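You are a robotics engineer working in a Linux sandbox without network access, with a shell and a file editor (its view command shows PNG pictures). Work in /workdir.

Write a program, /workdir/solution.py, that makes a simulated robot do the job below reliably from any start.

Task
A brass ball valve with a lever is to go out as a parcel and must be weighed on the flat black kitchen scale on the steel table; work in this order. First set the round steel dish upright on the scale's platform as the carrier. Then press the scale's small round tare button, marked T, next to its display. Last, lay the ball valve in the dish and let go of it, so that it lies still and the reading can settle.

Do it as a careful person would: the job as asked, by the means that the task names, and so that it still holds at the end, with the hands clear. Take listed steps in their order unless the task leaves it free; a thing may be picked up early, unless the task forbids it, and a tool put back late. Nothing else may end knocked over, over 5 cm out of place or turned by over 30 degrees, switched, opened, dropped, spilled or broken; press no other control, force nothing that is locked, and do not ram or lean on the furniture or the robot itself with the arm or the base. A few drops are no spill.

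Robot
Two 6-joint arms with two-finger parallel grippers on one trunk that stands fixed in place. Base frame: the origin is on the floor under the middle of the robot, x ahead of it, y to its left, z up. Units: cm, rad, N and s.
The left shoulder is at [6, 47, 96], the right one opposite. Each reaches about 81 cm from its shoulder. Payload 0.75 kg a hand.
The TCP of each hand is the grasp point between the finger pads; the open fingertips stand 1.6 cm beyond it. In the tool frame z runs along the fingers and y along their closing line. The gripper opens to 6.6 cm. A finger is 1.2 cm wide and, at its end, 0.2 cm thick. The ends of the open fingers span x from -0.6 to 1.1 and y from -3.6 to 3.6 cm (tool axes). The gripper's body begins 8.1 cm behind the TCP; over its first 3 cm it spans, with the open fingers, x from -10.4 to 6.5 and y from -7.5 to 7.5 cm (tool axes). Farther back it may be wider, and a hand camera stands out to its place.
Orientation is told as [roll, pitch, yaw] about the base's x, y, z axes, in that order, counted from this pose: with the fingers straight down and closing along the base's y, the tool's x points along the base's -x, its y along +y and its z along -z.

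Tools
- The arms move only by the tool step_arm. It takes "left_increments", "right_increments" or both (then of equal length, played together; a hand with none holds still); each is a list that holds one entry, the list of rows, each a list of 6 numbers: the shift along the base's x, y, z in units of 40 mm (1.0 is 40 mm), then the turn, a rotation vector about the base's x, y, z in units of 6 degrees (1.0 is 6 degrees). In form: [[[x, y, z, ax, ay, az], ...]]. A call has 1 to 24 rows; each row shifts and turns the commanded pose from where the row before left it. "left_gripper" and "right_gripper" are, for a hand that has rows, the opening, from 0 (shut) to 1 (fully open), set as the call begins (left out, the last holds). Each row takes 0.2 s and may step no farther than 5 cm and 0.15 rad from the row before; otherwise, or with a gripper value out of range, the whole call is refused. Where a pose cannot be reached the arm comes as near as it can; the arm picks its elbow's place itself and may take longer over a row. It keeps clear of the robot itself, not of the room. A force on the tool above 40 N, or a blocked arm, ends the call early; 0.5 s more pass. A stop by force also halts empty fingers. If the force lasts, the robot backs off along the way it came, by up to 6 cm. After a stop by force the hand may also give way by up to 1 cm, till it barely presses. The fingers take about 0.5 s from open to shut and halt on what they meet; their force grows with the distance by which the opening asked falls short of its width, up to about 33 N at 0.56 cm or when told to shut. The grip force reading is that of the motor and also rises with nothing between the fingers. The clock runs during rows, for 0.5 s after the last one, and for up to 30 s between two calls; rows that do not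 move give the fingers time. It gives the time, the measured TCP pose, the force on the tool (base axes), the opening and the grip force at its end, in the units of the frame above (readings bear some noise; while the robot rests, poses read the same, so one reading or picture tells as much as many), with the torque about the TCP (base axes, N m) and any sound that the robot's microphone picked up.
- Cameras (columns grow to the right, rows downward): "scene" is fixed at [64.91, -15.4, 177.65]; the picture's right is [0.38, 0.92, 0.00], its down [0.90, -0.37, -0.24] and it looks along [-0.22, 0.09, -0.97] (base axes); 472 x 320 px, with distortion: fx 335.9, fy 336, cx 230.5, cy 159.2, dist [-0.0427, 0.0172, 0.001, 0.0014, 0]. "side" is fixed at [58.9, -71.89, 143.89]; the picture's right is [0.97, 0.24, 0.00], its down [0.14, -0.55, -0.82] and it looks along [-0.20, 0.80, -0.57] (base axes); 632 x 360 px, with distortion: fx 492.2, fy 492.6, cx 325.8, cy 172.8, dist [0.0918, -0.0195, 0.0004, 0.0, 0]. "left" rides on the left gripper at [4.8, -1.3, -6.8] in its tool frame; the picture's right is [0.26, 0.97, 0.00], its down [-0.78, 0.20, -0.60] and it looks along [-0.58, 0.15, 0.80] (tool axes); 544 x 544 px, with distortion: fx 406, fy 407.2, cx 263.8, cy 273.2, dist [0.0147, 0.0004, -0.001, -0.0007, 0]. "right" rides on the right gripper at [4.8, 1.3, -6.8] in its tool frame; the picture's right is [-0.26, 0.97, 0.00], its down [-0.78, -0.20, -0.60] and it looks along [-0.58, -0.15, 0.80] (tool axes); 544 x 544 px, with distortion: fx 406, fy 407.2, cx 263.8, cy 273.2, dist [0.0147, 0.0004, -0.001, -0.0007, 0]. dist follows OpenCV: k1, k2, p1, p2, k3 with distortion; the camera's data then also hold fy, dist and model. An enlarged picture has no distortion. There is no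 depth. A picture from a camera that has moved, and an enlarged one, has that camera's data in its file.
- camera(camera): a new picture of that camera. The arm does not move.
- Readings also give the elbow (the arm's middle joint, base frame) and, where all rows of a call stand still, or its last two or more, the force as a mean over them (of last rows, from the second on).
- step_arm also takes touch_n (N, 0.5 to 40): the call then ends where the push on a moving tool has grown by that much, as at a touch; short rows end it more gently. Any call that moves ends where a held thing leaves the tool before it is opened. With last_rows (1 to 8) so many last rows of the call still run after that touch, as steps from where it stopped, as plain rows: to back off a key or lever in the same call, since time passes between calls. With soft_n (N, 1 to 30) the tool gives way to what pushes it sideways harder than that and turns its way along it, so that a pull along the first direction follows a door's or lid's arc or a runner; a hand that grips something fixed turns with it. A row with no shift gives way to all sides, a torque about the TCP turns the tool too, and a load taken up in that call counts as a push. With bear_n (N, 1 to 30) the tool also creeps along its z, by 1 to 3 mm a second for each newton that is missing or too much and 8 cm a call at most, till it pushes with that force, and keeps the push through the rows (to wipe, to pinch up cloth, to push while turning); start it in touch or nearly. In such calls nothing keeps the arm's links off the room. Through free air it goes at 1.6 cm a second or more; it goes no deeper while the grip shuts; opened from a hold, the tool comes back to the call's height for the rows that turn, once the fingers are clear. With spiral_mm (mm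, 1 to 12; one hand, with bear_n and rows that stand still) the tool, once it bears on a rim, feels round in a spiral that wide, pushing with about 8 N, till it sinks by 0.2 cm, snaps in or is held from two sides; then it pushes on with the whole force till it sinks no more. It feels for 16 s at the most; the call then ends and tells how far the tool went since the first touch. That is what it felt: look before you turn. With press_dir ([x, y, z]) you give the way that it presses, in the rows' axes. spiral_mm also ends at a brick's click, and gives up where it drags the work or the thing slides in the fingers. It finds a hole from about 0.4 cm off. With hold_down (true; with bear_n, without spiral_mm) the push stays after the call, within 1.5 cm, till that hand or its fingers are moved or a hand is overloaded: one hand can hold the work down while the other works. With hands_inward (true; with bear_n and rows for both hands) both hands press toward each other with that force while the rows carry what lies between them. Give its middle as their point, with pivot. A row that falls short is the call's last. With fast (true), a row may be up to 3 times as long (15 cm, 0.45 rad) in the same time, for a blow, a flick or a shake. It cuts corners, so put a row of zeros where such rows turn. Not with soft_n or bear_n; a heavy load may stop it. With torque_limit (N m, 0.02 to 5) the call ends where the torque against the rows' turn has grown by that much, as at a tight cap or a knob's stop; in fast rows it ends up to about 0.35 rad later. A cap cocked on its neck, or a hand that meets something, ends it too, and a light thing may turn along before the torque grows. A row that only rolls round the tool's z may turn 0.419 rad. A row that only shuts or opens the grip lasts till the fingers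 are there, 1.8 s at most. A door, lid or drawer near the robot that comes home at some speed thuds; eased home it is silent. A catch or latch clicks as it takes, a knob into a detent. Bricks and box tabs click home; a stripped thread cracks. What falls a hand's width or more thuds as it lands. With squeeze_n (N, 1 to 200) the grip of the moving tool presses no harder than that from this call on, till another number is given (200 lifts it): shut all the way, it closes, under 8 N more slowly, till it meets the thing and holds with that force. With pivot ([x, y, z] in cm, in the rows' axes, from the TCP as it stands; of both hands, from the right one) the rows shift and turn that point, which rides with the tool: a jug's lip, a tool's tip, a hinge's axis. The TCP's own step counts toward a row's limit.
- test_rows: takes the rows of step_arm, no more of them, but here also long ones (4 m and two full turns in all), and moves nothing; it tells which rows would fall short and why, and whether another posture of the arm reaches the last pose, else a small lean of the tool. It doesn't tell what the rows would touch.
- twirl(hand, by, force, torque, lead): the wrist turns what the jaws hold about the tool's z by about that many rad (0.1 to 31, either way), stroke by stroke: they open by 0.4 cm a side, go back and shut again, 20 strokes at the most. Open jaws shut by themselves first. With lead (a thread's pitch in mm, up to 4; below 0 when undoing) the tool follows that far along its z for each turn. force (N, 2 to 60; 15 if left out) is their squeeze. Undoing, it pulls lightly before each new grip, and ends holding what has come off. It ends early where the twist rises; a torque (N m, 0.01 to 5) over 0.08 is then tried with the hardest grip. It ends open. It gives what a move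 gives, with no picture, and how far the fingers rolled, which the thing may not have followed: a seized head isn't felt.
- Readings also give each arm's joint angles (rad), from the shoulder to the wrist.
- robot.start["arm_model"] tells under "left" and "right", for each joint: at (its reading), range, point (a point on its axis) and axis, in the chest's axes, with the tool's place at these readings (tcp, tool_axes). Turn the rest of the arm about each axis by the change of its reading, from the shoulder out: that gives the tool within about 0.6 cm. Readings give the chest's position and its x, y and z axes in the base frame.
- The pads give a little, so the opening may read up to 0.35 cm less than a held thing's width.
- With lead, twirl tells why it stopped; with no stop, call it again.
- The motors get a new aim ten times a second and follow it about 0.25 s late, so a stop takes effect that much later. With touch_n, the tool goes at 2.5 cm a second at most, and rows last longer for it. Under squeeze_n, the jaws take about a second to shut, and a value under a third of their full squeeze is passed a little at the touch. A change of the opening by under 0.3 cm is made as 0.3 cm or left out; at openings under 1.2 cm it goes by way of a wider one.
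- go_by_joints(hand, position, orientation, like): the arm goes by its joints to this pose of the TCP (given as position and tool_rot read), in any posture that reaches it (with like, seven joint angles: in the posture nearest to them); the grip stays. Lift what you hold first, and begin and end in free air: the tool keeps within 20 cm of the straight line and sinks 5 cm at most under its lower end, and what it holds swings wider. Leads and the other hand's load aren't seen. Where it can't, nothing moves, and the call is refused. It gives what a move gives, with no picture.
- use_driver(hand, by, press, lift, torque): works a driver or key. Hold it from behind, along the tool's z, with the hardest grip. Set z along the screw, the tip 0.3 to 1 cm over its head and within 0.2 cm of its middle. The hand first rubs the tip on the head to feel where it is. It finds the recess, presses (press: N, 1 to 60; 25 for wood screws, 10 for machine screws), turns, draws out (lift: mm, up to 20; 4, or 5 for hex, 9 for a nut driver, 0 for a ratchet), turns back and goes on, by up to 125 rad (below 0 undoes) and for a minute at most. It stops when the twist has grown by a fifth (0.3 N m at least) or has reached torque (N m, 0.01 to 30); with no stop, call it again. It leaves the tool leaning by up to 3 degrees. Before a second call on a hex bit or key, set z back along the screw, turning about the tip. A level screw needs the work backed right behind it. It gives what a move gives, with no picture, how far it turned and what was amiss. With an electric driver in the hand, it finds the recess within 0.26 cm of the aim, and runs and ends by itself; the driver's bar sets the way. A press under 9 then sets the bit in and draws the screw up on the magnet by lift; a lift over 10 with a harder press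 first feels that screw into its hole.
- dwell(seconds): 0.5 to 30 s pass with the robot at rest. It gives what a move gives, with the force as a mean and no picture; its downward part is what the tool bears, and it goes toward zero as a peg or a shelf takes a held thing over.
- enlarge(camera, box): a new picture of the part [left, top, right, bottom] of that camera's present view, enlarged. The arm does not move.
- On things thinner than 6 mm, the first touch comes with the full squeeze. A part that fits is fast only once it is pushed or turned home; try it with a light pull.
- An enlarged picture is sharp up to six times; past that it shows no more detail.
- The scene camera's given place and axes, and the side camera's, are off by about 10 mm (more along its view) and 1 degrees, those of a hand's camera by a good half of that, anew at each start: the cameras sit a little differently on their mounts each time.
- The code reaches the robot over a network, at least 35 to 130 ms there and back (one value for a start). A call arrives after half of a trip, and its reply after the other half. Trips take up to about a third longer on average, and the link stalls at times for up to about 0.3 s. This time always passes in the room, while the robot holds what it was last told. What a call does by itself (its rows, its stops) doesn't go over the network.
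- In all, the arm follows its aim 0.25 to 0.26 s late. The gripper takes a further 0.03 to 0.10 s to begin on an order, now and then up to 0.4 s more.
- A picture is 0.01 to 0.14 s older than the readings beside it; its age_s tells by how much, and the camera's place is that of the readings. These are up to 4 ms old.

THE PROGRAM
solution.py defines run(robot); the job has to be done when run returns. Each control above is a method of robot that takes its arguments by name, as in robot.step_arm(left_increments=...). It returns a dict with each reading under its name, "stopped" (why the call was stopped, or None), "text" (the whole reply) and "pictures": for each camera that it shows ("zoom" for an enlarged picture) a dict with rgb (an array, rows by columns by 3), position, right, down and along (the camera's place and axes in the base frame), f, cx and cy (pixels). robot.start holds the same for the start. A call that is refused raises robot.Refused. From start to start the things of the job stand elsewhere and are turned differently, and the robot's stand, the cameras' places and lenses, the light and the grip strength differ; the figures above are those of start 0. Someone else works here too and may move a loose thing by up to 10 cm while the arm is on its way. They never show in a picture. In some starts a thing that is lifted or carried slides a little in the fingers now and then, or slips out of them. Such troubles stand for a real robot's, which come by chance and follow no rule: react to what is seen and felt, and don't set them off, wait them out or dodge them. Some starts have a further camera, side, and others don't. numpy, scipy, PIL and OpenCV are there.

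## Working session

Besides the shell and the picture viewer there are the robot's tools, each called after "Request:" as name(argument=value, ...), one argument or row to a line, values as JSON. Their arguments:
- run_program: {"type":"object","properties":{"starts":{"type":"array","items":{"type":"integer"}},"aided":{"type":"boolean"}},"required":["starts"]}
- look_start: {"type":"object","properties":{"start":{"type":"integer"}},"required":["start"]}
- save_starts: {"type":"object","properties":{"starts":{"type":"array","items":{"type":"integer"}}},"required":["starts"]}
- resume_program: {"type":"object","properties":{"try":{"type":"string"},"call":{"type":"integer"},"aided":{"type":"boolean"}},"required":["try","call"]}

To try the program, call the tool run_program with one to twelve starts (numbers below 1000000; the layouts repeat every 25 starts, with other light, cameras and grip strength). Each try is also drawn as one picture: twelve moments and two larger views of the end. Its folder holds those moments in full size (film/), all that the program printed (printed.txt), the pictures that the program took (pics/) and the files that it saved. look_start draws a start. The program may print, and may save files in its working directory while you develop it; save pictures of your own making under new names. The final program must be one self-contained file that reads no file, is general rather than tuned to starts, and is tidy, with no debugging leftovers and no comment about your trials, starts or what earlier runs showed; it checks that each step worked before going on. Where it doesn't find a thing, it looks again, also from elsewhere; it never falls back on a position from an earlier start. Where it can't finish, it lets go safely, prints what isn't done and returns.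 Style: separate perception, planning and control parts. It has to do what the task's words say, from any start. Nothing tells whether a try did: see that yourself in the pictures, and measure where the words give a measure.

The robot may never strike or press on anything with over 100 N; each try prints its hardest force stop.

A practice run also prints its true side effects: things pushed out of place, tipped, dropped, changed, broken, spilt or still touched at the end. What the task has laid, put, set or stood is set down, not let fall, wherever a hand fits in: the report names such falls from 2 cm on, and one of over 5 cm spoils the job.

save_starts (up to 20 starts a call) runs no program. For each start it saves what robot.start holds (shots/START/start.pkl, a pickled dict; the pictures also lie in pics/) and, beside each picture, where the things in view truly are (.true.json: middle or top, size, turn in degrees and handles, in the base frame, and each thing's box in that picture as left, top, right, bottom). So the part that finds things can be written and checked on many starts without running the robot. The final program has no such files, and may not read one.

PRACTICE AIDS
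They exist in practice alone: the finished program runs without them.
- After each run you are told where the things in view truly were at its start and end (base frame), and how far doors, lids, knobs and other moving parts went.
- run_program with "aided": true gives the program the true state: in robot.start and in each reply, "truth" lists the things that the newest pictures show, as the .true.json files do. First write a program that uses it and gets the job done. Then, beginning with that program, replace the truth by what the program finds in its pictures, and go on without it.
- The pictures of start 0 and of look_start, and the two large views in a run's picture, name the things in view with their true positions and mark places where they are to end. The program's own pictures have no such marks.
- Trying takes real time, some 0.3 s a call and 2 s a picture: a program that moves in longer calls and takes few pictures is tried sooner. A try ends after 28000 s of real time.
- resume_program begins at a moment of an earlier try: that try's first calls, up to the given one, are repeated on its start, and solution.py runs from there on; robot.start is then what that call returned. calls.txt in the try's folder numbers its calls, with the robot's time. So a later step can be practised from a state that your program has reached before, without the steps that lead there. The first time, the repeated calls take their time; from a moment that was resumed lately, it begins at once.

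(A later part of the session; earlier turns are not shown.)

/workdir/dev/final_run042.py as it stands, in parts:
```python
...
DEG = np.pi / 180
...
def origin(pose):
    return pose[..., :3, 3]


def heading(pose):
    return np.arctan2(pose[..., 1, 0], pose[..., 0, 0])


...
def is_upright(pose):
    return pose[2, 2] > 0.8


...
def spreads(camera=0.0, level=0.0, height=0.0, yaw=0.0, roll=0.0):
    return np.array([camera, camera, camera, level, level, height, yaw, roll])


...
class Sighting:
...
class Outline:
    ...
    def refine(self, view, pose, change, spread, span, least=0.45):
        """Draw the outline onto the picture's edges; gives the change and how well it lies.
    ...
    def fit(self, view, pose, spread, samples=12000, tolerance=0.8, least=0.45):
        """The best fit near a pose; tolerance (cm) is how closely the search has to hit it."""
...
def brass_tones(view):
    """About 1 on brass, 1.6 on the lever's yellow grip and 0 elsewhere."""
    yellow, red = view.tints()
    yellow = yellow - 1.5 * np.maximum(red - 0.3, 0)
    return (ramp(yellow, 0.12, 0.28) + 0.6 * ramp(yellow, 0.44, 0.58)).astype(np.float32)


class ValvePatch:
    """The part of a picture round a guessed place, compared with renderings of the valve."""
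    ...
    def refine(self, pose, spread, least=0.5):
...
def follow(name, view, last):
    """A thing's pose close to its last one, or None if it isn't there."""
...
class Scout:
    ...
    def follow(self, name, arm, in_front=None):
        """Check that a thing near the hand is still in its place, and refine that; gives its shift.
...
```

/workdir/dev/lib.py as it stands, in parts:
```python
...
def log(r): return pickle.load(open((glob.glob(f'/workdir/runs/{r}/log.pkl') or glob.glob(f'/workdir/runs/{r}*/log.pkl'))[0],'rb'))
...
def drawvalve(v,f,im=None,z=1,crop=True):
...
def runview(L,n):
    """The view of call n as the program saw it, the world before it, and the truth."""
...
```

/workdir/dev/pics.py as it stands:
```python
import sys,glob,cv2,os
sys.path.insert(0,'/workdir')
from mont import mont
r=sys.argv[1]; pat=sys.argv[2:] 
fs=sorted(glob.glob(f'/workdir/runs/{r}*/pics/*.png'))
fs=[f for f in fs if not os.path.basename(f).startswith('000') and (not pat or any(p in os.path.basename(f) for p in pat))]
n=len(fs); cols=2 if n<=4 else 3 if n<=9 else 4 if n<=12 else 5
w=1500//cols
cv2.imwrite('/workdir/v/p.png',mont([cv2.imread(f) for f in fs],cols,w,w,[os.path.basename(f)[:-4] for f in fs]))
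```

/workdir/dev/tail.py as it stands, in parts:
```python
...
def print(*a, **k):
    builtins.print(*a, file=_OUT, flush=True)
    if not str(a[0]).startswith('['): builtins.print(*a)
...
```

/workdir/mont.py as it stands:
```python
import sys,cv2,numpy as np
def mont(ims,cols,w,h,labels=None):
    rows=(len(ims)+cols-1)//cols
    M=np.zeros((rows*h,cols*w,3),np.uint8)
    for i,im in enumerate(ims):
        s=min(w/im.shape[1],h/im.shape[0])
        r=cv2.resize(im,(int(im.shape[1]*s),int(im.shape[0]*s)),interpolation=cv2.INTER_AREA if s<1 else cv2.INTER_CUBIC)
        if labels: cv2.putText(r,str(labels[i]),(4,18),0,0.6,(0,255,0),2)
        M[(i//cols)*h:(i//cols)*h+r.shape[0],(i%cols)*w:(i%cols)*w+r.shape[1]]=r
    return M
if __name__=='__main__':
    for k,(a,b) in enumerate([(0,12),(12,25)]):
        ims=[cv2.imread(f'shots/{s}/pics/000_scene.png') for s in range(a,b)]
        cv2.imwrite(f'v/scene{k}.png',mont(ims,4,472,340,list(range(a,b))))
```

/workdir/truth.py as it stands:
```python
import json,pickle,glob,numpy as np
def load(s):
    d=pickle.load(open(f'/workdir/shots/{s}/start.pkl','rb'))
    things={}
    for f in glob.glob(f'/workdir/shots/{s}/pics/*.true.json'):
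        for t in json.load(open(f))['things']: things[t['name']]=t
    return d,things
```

Request:
run_program(
  starts=[1,12],
  aided=true,
)

```text
start 1: the program ran to its end; ended at 340 s after 220 calls; force stops 0; side effects: none; picture: runs/045_start1/film.png
truly, at the start (base frame, cm): steel parts dish middle [40.8, -11.1, 87.1], turned 55.0 degrees; kitchen scale pan top [53.8, 13.4, 86.8], turned -90.0 degrees; kitchen scale tare button middle [43.4, 7.9, 86.9], slid to -0.0 (shut 0.0, open 0.2); ball valve middle [65.5, -14.4, 87.2], turned 15.0 degrees; kitchen scale middle [52.0, 13.4, 85.9], turned -90.0 degrees; ball valve lever middle [66.9, -14.0, 89.8], turned to 0.0 degrees (shut 90.0, open 0.0); stirring rod middle [50.0, -46.5, 85.3], turned 4.0 degrees; washing-up liquid middle [72.0, -30.6, 96.2], turned -90.0 degrees
truly, at the end (base frame, cm): steel parts dish middle [40.8, -11.1, 87.1], turned 55.0 degrees; kitchen scale pan top [53.8, 13.4, 86.8], turned -90.0 degrees; kitchen scale tare button middle [43.4, 7.9, 86.9], slid to -0.0 (shut 0.0, open 0.2); ball valve middle [67.4, -12.2, 87.2], turned 41.0 degrees; stirring rod middle [50.0, -46.5, 85.3], turned 4.0 degrees; safety goggles middle [44.0, -58.0, 88.7], turned -70.0 degrees; kitchen scale middle [52.0, 13.4, 85.9], turned -90.0 degrees
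truly, parts that move: kitchen scale tare button slides from 0 (shut) to 2 (open) mm: -0 at the start, -0 to -0 on the way, -0 at the end; ball valve lever turns from 90 (shut) to 0 (open) degrees: 0 at the start, 0 to 0 on the way, 0 at the end
PINCH 26 end -1 askew 20 overlap 1.3 last look moved [-0.05  0.29 -0.04] tool miss [-0.02 -0.24 -0.01] shut: along 0.22 turn 28 w 2.55 2.55 2.55 pulled -3.19 up 2.10 turn 1
PINCH 47 end -1 askew -30 overlap 1.3 last look moved [ 0.25 -0.04 -0.06] tool miss [ 0.08  0.09 -0.25] shut: along 0.39 turn -33 w 2.55 2.55 2.55 pulled -3.06 up 2.00 turn 0
PINCH 68 end -1 askew 40 overlap 1.3 last look moved [0.07 0.15 0.01] tool miss [-0.15 -0.01 -0.23] shut: along 1.34 turn 42 w 2.55 2.55 2.55 pulled -2.98 up 1.70 turn 1
PINCH 89 end -1 askew -40 overlap 1.3 last look moved [ 0.51  0.08 -0.06] tool miss [ 0.22  0.22 -0.46] shut: along 1.13 turn -41 w 2.55 2.55 2.55 pulled -3.14 up 2.10 turn 0
PINCH 110 end -1 askew 45 overlap 1.1 last look moved [0.26 0.31 0.04] tool miss [ 0.3   0.07 -0.36] shut: along 2.13 turn 47 w 2.55 2.55 2.55 pulled -3.02 up 2.00 turn 0
PINCH 131 end -1 askew -30 overlap 0.8 last look moved [ 0.26  0.07 -0.04] tool miss [ 0.17 -0.01 -0.27] shut: along 0.84 turn -32 w 2.55 2.55 2.55 pulled -3.00 up 1.90 turn -1
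PINCH 152 end -1 askew 40 overlap 0.8 last look moved [ 0.11  0.27 -0.05] tool miss [ 0.15 -0.03 -0.29] shut: along 2.23 turn 42 w 2.55 2.55 2.55 pulled -3.22 up 2.10 turn 1
PINCH 20 0.8 setback the right arm was held up: stopped in row 6 (right hand): the held thing left the tool; the commanded pose is now the measured one
PINCH 188 end -1 askew -0 overlap 0.8 last look moved [-0.08 -0.11  0.03] tool miss [-0.03 -0.07  0.22] shut: along 0.08 turn -1 w 2.55 2.55 2.55 pulled -3.19 up 2.00 turn 1
PINCH 209 end -1 askew -0 overlap 0.5 last look moved [-0.08 -0.05  0.03] tool miss [-0.11 -0.18 -0.02] shut: along 0.15 turn -1 w 2.55 2.55 2.55 pulled -3.12 up 2.00 turn 0
calls 220 clock 340.0 stops 1

start 12: the program ran to its end; ended at 285 s after 172 calls; force stops 0; side effects: none; picture: runs/045_start12/film.png
truly, at the start (base frame, cm): steel parts dish middle [45.8, -11.5, 87.1], turned 88.0 degrees; kitchen scale pan top [53.8, 11.8, 86.8], turned -90.0 degrees; kitchen scale tare button middle [43.4, 6.3, 86.9], slid to -0.0 (shut 0.0, open 0.2); ball valve middle [66.5, -14.1, 87.2], turned 12.0 degrees; kitchen scale middle [52.0, 11.8, 85.9], turned -90.0 degrees; stirring rod middle [50.0, -46.5, 85.3], turned 4.0 degrees; ball valve lever middle [68.0, -13.8, 89.8], turned to 0.0 degrees (shut 90.0, open 0.0)
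truly, at the end (base frame, cm): steel parts dish middle [40.9, -13.2, 87.1], turned 125.0 degrees; kitchen scale pan top [53.8, 11.8, 86.8], turned -90.0 degrees; kitchen scale tare button middle [43.4, 6.3, 86.9], slid to -0.0 (shut 0.0, open 0.2); ball valve middle [67.0, -11.2, 86.6], turned 50.0 degrees; stirring rod middle [50.0, -46.5, 85.3], turned 4.0 degrees; safety goggles middle [44.0, -58.0, 88.7], turned -70.0 degrees; kitchen scale middle [52.0, 11.8, 85.9], turned -90.0 degrees
truly, parts that move: kitchen scale tare button slides from 0 (shut) to 2 (open) mm: -0 at the start, -0 to -0 on the way, -0 at the end; ball valve lever turns from 90 (shut) to 0 (open) degrees: 0 at the start, 0 to 0 on the way, 0 at the end
PINCH 20 1.3 setback the valve is not where it was seen
PINCH 35 end -1 askew 30 overlap 1.3 last look moved [-0.    0.16  0.2 ] tool miss [-0.08 -0.1  -0.04] shut: along 1.15 turn 33 w 2.55 2.55 2.55 pulled -3.38 up 0.40 turn 1
PINCH 40 1.3 setback the valve is not where it was seen
PINCH 61 end -1 askew -40 overlap 1.3 last look moved [-0.41 -0.18  0.15] tool miss [-0.23  0.32  0.22] shut: along 2.16 turn -45 w 2.55 2.55 2.55 pulled -3.41 up 1.50 turn 1
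PINCH 80 end -1 askew 45 overlap 1.1 last look moved [0.26 0.29 0.21] tool miss [ 0.35  0.05 -0.16] shut: along 1.15 turn 46 w 2.55 2.55 2.55 pulled -3.11 up 1.70 turn 0
PINCH 30 0.8 setback the valve is not where it was seen
PINCH 40 0.8 setback the right arm was held up: stopped in row 7 (right hand): the held thing left the tool; the commanded pose is now the measured one
PINCH 121 end -1 askew -20 overlap 0.8 last look moved [ 0.05 -0.13  0.35] tool miss [0.22 0.12 0.42] shut: along 0.33 turn -17 w 2.58 2.58 2.58 pulled -3.19 up 2.00 turn 0
PINCH 141 end -1 askew -0 overlap 0.8 last look moved [-0.08 -0.05  0.27] tool miss [ 0.24 -0.17  0.19] shut: along 0.06 turn 2 w 2.55 2.55 2.55 pulled -3.20 up 2.00 turn 0
PINCH 161 end -1 askew -0 overlap 0.5 last look moved [-0.12 -0.05  0.24] tool miss [ 0.17 -0.04  0.17] shut: along 0.06 turn 1 w 2.58 2.55 2.55 pulled -2.92 up 1.50 turn -1
calls 172 clock 284.6 stops 1
```

```bash
cd /workdir; grep -n -B3 "RAISED" runs/045_start12/trace.txt | cut -c1-230 | head -50; python dev/pics.py 045_start1/ 2>/dev/null; ls runs/045_start1/pics/*.png | sed 's/.*\///' | tr '\n' ' '
```

```text
21-[19 36s]   move(2..[ 58.22 -16.92  96.32] yaw -152 tilt 25, 3.00, inf) -> None (0.0s) right err [ 0.16 -0.1  -0.16] F [-20.4, -13.5, -3.5] w 6.60
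22-[20 36s]   sight(valve, view, True, None) -> Sighting([ 66.06 -13.38  86.9 ] yaw 13 tilt 0 cam [ 0.8  -0.13  0.6 ] score 0.96) (0.3s) | true [66.5, -14.1, 87.2] yaw 12.0 tilt 0
23-[21 39s]   move(2..[ 59.41 -16.52  92.41] yaw -147 tilt 56, 3.00, inf) -> None (0.0s) right err [ 0.1  -0.02 -0.08] F [15.4, 6.8, -11.5] w 6.60
24:[22 39s]   follow(valve, right) RAISED | true [59.6, -15.0, 87.2] yaw 13.0 tilt 0
--
54-[48 85s]   move(2..[ 52.63 -15.33  97.61] yaw -148 tilt 15, 3.00, inf) -> None (0.0s) right err [0.   0.06 0.31] F [-20.5, -14.5, -6.4] w 6.56
55-[49 85s]   sight(valve, view, True, None) -> Sighting([ 59.08 -12.13  86.75] yaw 49 tilt 0 cam [ 1.49 -0.05  0.79] score 0.95) (0.5s) | true [59.2, -12.9, 87.2] yaw 48.0 tilt 0
56-[50 89s]   move(2..[ 53.19 -14.44  92.26] yaw -171 tilt 56, 3.00, inf) -> None (0.0s) right err [ 0.12 -0.1   0.19] F [3.6, 1.0, 5.7] w 6.56
57:[51 89s]   follow(valve, right) RAISED | true [59.2, -12.9, 87.2] yaw 48.0 tilt 0
--
109-[92 159s]   move(2..[ 54.35 -14.69  97.  ] yaw -148 tilt 20, 3.00, inf) -> None (0.0s) right err [-0.2   0.12  0.22] F [-19.3, -13.1, -2.7] w 6.56
110-[93 159s]   sight(valve, view, True, None) -> Sighting([ 61.5  -11.01  86.71] yaw 49 tilt 0 cam [1.11 0.08 0.8 ] score 0.95) (0.4s) | true [61.7, -11.8, 87.2] yaw 49.0 tilt 0
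111-[94 162s]   move(2..[ 55.12 -14.79  92.22] yaw -161 tilt 56, 3.00, inf) -> None (0.0s) right err [0.1  0.13 0.26] F [0.7, 1.9, 4.1] w 6.56
112:[95 162s]   follow(valve, right) RAISED | true [61.7, -11.8, 87.2] yaw 49.0 tilt 0
--
127-[106 180s]   follow(valve, right) -> [0.35 1.46 0.  ] yaw 0 tilt 0 (0.1s) [61.84 -9.55 86.68] yaw 53 tilt 0| true [63.3, -11.7, 87.2] yaw 50.0 tilt 0
128-[107]   opening right 0.0 w 2.58 
129-[ !! stopped at call 109 stopped in row 7 (right hand): the held thing left the tool; the commanded pose is now the stretch ['42.8', '48.0']
130:[109 184s]   move(1..[ 56.42 -13.34  88.5 ] yaw -172 tilt 57, 0.70) RAISED 
000_left.png 000_right.png 000_scene.png 000_side.png 004_scene.png 005_left.png 007_right.png 010_left.png 014_right.png 016_scene.png 017_side.png 018_scene.png 019_left.png 020_right.png 023_right.png 025_right.png 028_right.png 030_right.png 032_right.png 035_right.png 038_right.png 047_scene.png 049_right.png 052_right.png 054_right.png 056_right.png 059_right.png 061_right.png 065_right.png 072_scene.png 074_right.png 077_right.png 079_right.png 081_right.png 084_right.png 086_right.png 089_right.png 097_scene.png 099_right.png 102_right.png 104_right.png 106_right.png 109_right.png 111_right.png 114_right.png 122_scene.png 124_right.png 126_right.png 129_right.png 131_right.png 133_right.png 135_right.png 139_right.png 146_scene.png 148_right.png 150_right.png 152_right.png 155_right.png 157_right.png 159_right.png 162_right.png 169_scene.png 171_right.png 173_right.png 175_right.png 178_right.png 180_right.png 182_right.png 185_right.png 192_scene.png 194_right.png 196_right.png 198_right.png 200_right.png 203_right.png 208_scene.png 210_right.png 212_right.png 214_right.png 216_right.png 218_right.png 221_right.png 224_right.png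 231_scene.png 233_right.png 235_right.png 237_right.png 239_right.png 241_right.png 243_right.png 247_right.png 253_scene.png 
```

```bash
cd /workdir; sed -n 118,130p runs/045_start12/trace.txt | cut -c1-220; cat > dev/t_f2.py <<'E'
exec(open('/workdir/dev/lib.py').read())
L=log(sys.argv[1]); ims=[];labels=[]
for n in map(int,sys.argv[2:]):
    v,w,T,cam=runview(L,n); last=w.valve
    free = spreads(0.3 * DEG, 0.8, 0.4, 10 * DEG, 0.0 if is_upright(last) else 10 * DEG)
    P=ValvePatch(v, brass_tones(v), origin(last)); fit = P.refine(last, free, least=0.1)
    print(n,origin(last),origin(fit.pose),heading(last)/DEG,heading(fit.pose)/DEG,fit.score,T['ball valve']['centre'],T['ball valve']['yaw'])
    ims.append(drawvalve(v,fit,crop=False)); labels.append('%d %.2f'%(n,fit.score))
    ims.append(cv2.cvtColor((np.hstack([P.tones,P.trust])*150).astype(np.uint8),cv2.COLOR_GRAY2BGR)); labels.append('')
cv2.imwrite('/workdir/v/p.png',mont(ims,4,380,380,labels))
E
python dev/t_f2.py 045_start12 51 95 102 104 106 32
```

```text
[97 167s]   sight(valve, view, False, None) -> Sighting([ 61.72 -12.53  86.99] yaw 49 tilt 0 cam [0. 0. 0.] score 0.94) (0.4s) | true [61.7, -11.8, 87.2] yaw 49.0 tilt 0
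[97 167s] > inspect(right, valve)
[98 172s]   move(2..[ 54.35 -14.67  97.  ] yaw -148 tilt 20, 3.00, inf) -> None (0.0s) right err [-0.12 -0.17 -0.07] F [-19.9, -13.3, -4.2] w 6.56
[99 172s]   sight(valve, view, True, None) -> Sighting([ 61.49 -11.    86.81] yaw 49 tilt 0 cam [ 1.31 -0.08  0.84] score 0.95) (0.5s) | true [61.7, -11.8, 87.2] yaw 49.0 tilt 0
[100 175s]   move(2..[ 55.15 -13.62  92.33] yaw -171 tilt 56, 3.00, inf) -> None (0.0s) right err [ 0.01 -0.01  0.21] F [2.4, 3.2, 4.7] w 6.56
[101 175s]   follow(valve, right) -> [0. 0. 0.] yaw 0 tilt 0 (0.2s) [ 61.49 -11.    86.81] yaw 49 tilt 0| true [61.7, -11.8, 87.2] yaw 49.0 tilt 0
[102 177s]   move(1..[ 57.4  -13.26  89.8 ] yaw -171 tilt 56, 0.80, inf) -> None (0.0s) right err [-0.    0.06  0.28] F [-12.7, -8.7, 8.0] w 6.56
[103 177s]   follow(valve, right) -> [0. 0. 0.] yaw 0 tilt 0 (0.2s) [ 61.49 -11.    86.81] yaw 49 tilt 0| true [61.7, -11.8, 87.2] yaw 49.0 tilt 0
[105 180s]   move(1..[ 59.24 -12.97  87.73] yaw -171 tilt 56, 0.80, 0.45) -> None (0.0s) right err [0.1  0.08 0.38] F [-12.1, -9.2, 11.3] w 6.56
[106 180s]   follow(valve, right) -> [0.35 1.46 0.  ] yaw 0 tilt 0 (0.1s) [61.84 -9.55 86.68] yaw 53 tilt 0| true [63.3, -11.7, 87.2] yaw 50.0 tilt 0
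[107]   opening right 0.0 w 2.58 
[ !! stopped at call 109 stopped in row 7 (right hand): the held thing left the tool; the commanded pose is now the stretch ['42.8', '48.0']
[109 184s]   move(1..[ 56.42 -13.34  88.5 ] yaw -172 tilt 57, 0.70) RAISED 
51 [ 59.08 -12.13  86.75] [ 58.73 -10.13  86.36] 48.901779987336496 53.40158333704756 0.8799747889052937 [59.2, -12.9, 87.2] 48.0
95 [ 61.5  -11.01  86.71] [60.13 -9.52 86.26] 49.41485322793025 50.93315850746566 0.9391638220478689 [61.7, -11.8, 87.2] 49.0Traceback (most recent call last):
  File "/workdir/dev/t_f2.py", line 4, in <module>
    v,w,T,cam=runview(L,n); last=w.valve
              ~~~~~~~^^^^^
  File "<string>", line 43, in runview
IndexError: list index out of range
```

View /workdir/v/p.png

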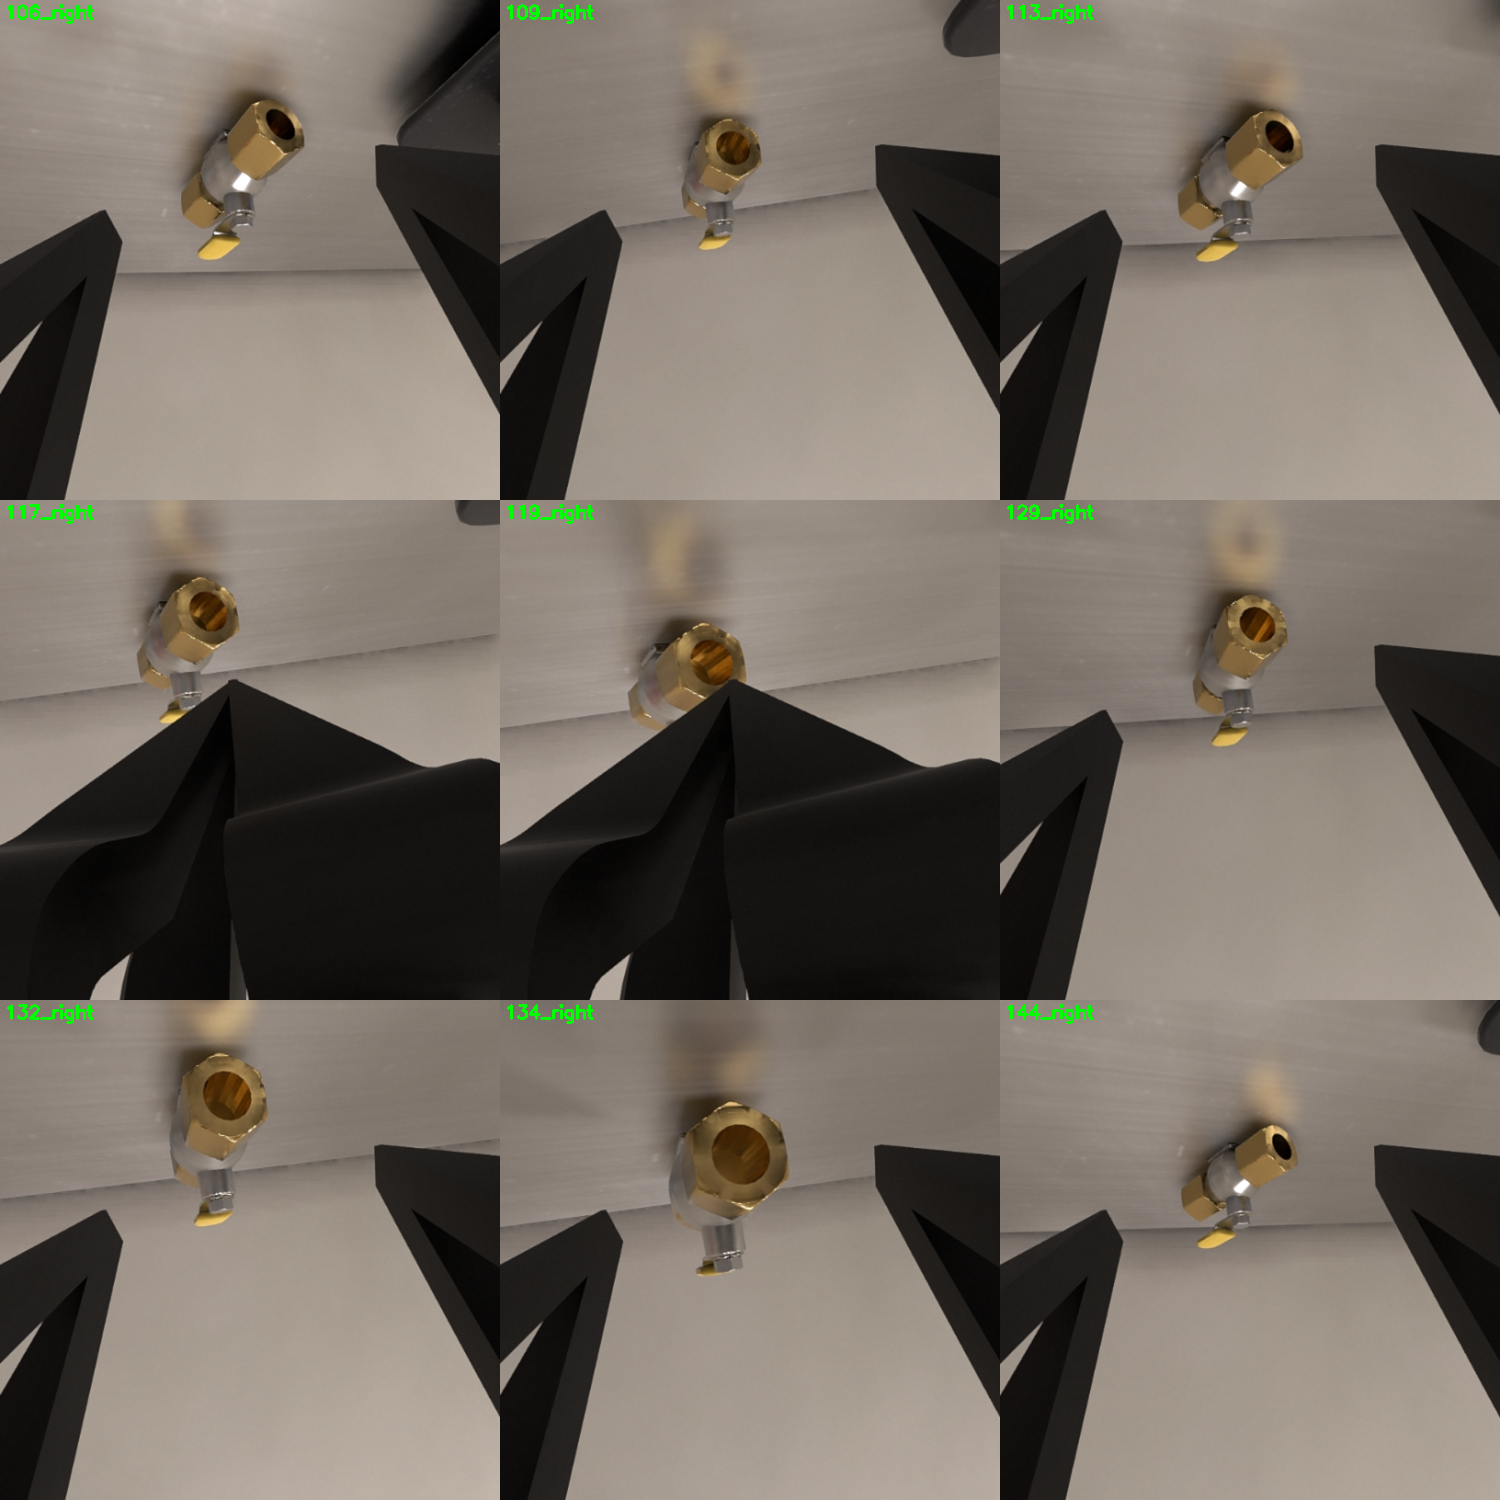

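```bash
cd /workdir
cat > dev/t_f3.py <<'E'
import glob,re,numpy as np
np.set_printoptions(precision=2,suppress=True,linewidth=200)
S={'valve':[], 'dish':[]}
for f in sorted(glob.glob('/workdir/runs/0[1-4]*/trace.txt')):
    last={}; first={}
    for l in open(f):
        m=re.match(r'\[(\d+) \d+s\]\s+sight\((\w+), view, True.*?-> Sighting.*true \[(.*?)\]',l)
        if m: last[m[2]]=np.array(m[3].split(','),float); first[m[2]]=True
        m=re.match(r'\[(\d+) \d+s\]\s+follow\((valve|dish), (\w+)\) (RAISED|-> \[(.*?)\]).*true \[(.*?)\]',l)
        if m and m[2] in last:
            t=np.array(m[6].split(','),float); moved=np.linalg.norm(t-last[m[2]])
            if m[4]=='RAISED':
                print(f.split('/')[-2],m[1],m[2],'RAISED moved %.1f'%moved,end=' | ')
            elif first[m[2]]: S[m[2]].append(np.linalg.norm(np.array(m[5].split(),float)))
            first[m[2]]=False
print()
for k,v in S.items(): print(k,len(v),np.percentile(v,[50,90,97,100]),'zero',sum(x==0 for x in v))
E
python dev/t_f3.py; python dev/t_plan.py 3 7 13 18 21 23 24 | grep -v " dish "
```

```text
011_start11 23 dish RAISED moved 5.9 | 011_start9 47 dish RAISED moved 5.3 | 012_start105 21 dish RAISED moved 6.7 | 012_start106 23 dish RAISED moved 9.6 | 012_start112 22 dish RAISED moved 9.5 | 014_start101 111 dish RAISED moved 35.0 | 014_start107 21 dish RAISED moved 4.2 | 014_start122 47 dish RAISED moved 8.2 | 014_start125 23 dish RAISED moved 7.5 | 014_start7 21 dish RAISED moved 5.2 | 015_start139 125 valve RAISED moved 0.0 | 015_start139 177 valve RAISED moved 0.0 | 015_start139 256 valve RAISED moved 0.0 | 015_start140 109 valve RAISED moved 9.9 | 015_start142 21 dish RAISED moved 9.7 | 015_start145 23 dish RAISED moved 6.4 | 015_start145 180 valve RAISED moved 0.0 | 015_start145 216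 valve RAISED moved 0.0 | 015_start145 287 valve RAISED moved 0.0 | 018_start206 85 valve RAISED moved 7.5 | 018_start211 21 dish RAISED moved 7.5 | 023_start233 24 dish RAISED moved 5.8 | 024_start304 67 dish RAISED moved 0.0 | 024_start305 23 dish RAISED moved 5.9 | 024_start306 21 dish RAISED moved 8.4 | 026_start309 48 dish RAISED moved 5.7 | 026_start311 49 dish RAISED moved 8.2 | 027_start316 23 dish RAISED moved 6.0 | 027_start319 21 dish RAISED moved 8.8 | 027_start320 103 valve RAISED moved 0.0 | 030_start407 21 dish RAISED moved 9.3 | 035_start405 130 valve RAISED moved 8.8 | 035_start417 31 dish RAISED moved 8.0 | 035_start422 30 dish RAISED moved 7.0 | 041_start646 47 dish RAISED moved 5.7 | 045_start12 22 valve RAISED moved 7.0 | 045_start12 51 valve RAISED moved 0.0 | 045_start12 95 valve RAISED moved 0.0 | 
valve 252 [0.37 0.8  1.01 1.77] zero 9
dish 189 [0.34 0.63 0.87 1.42] zero 0
doubt 1.5    valve right at [-3.3   0.06  0.54] lean 56 askew -10 open 6.6 -> [45.9  -7.2  86.75] yaw -30 final False cost 4.9 1.0s
doubt 0.4    valve left at [-3.09  0.    0.63] lean 35 askew 0 open 6.6 -> [59.65  7.69 89.8 ] yaw -20 final True cost 0.7 0.7s
   valve SPIN right from [-3.3   1.62 -0.2 ] to [-3.26 -1.74 -0.2 ] lean 58 cost 16.7 1.7s
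      contact [-3.3   1.32 -0.2 ] arc 40 drift [0.52 0.75]
   valve SPIN right from [ 4.55 -0.   -0.2 ] to [ 2.29  3.24 -0.2 ] lean 49 cost 5.9 1.6s
      contact [ 4.25 -0.   -0.2 ] arc 40 drift [ 1.07 -0.62]
doubt 3.7    valve right at [ 4.14 -0.    0.58] lean 49 askew 0 open 6.6 -> [42.3  -8.5  86.75] yaw -60 final False cost 4.9 0.8s
doubt 0.2    valve left at [-3.01  0.    0.65] lean 28 askew 0 open 6.6 -> [54.49  8.32 89.8 ] yaw -40 final True cost 0.5 0.5s
   valve SPIN right from [-4.55 -0.   -0.2 ] to [-0.95  3.95 -0.2 ] lean 52 cost 7.7 1.1s
      contact [-4.25  0.   -0.2 ] arc -55 drift [-0.01  1.67]
doubt 1.5    valve right at [-3.3  -0.06  0.54] lean 56 askew 10 open 6.6 -> [44.7  -7.9  86.75] yaw -30 final False cost 6.1 1.4s
doubt 0.4    valve left at [-3.09  0.    0.63] lean 35 askew 0 open 6.6 -> [60.75  7.69 89.8 ] yaw -20 final True cost 0.7 0.5s
   valve SPIN right from [ 4.55 -0.   -0.2 ] to [ 2.29  3.24 -0.2 ] lean 41 cost 3.3 2.9s
      contact [ 4.25 -0.   -0.2 ] arc 40 drift [ 1.04 -0.67]
doubt 2.0    valve right at [ 3.17 -0.    0.61] lean 42 askew 0 open 6.6 -> [42.4   7.8  86.75] yaw -90 final False cost 2.5 1.4s
doubt 0.0    valve left at [-2.7  0.   0.6] lean 0 askew 0 open 6.6 -> [53.8 28.6 89.8] yaw -60 final True cost 0.1 0.9s
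doubt 3.1    valve right at [-3.22 -0.1   0.58] lean 49 askew 20 open 6.6 -> [39.2  -5.8  86.75] yaw -30 final False cost 4.6 1.1s
doubt 1.7    valve left at [-0.06  0.    0.65] lean 28 askew 0 open 6.6 -> [53.8  7.4 89.8] yaw -30 final True cost 2.1 0.9s
doubt 6.3    valve right at [ 4.19 -0.12  0.54] lean 56 askew -20 open 6.6 -> [47.    0.   86.75] yaw -75 final False cost 15.6 2.5s
doubt 0.1    valve left at [-2.93  0.    0.65] lean 21 askew 0 open 6.6 -> [59.78 17.31 89.8 ] yaw -50 final True cost 0.4 0.7s
   valve SPIN right from [-4.55  0.   -0.2 ] to [-2.29 -3.24 -0.2 ] lean 33 cost 1.6 2.7s
      contact [-4.25  0.   -0.2 ] arc 40 drift [ 0.48 -1.14]
doubt 0.5    valve right at [-3.17  0.    0.61] lean 42 askew 0 open 6.6 -> [54.58  2.95 89.8 ] yaw 30 final True cost 0.8 0.9s
```

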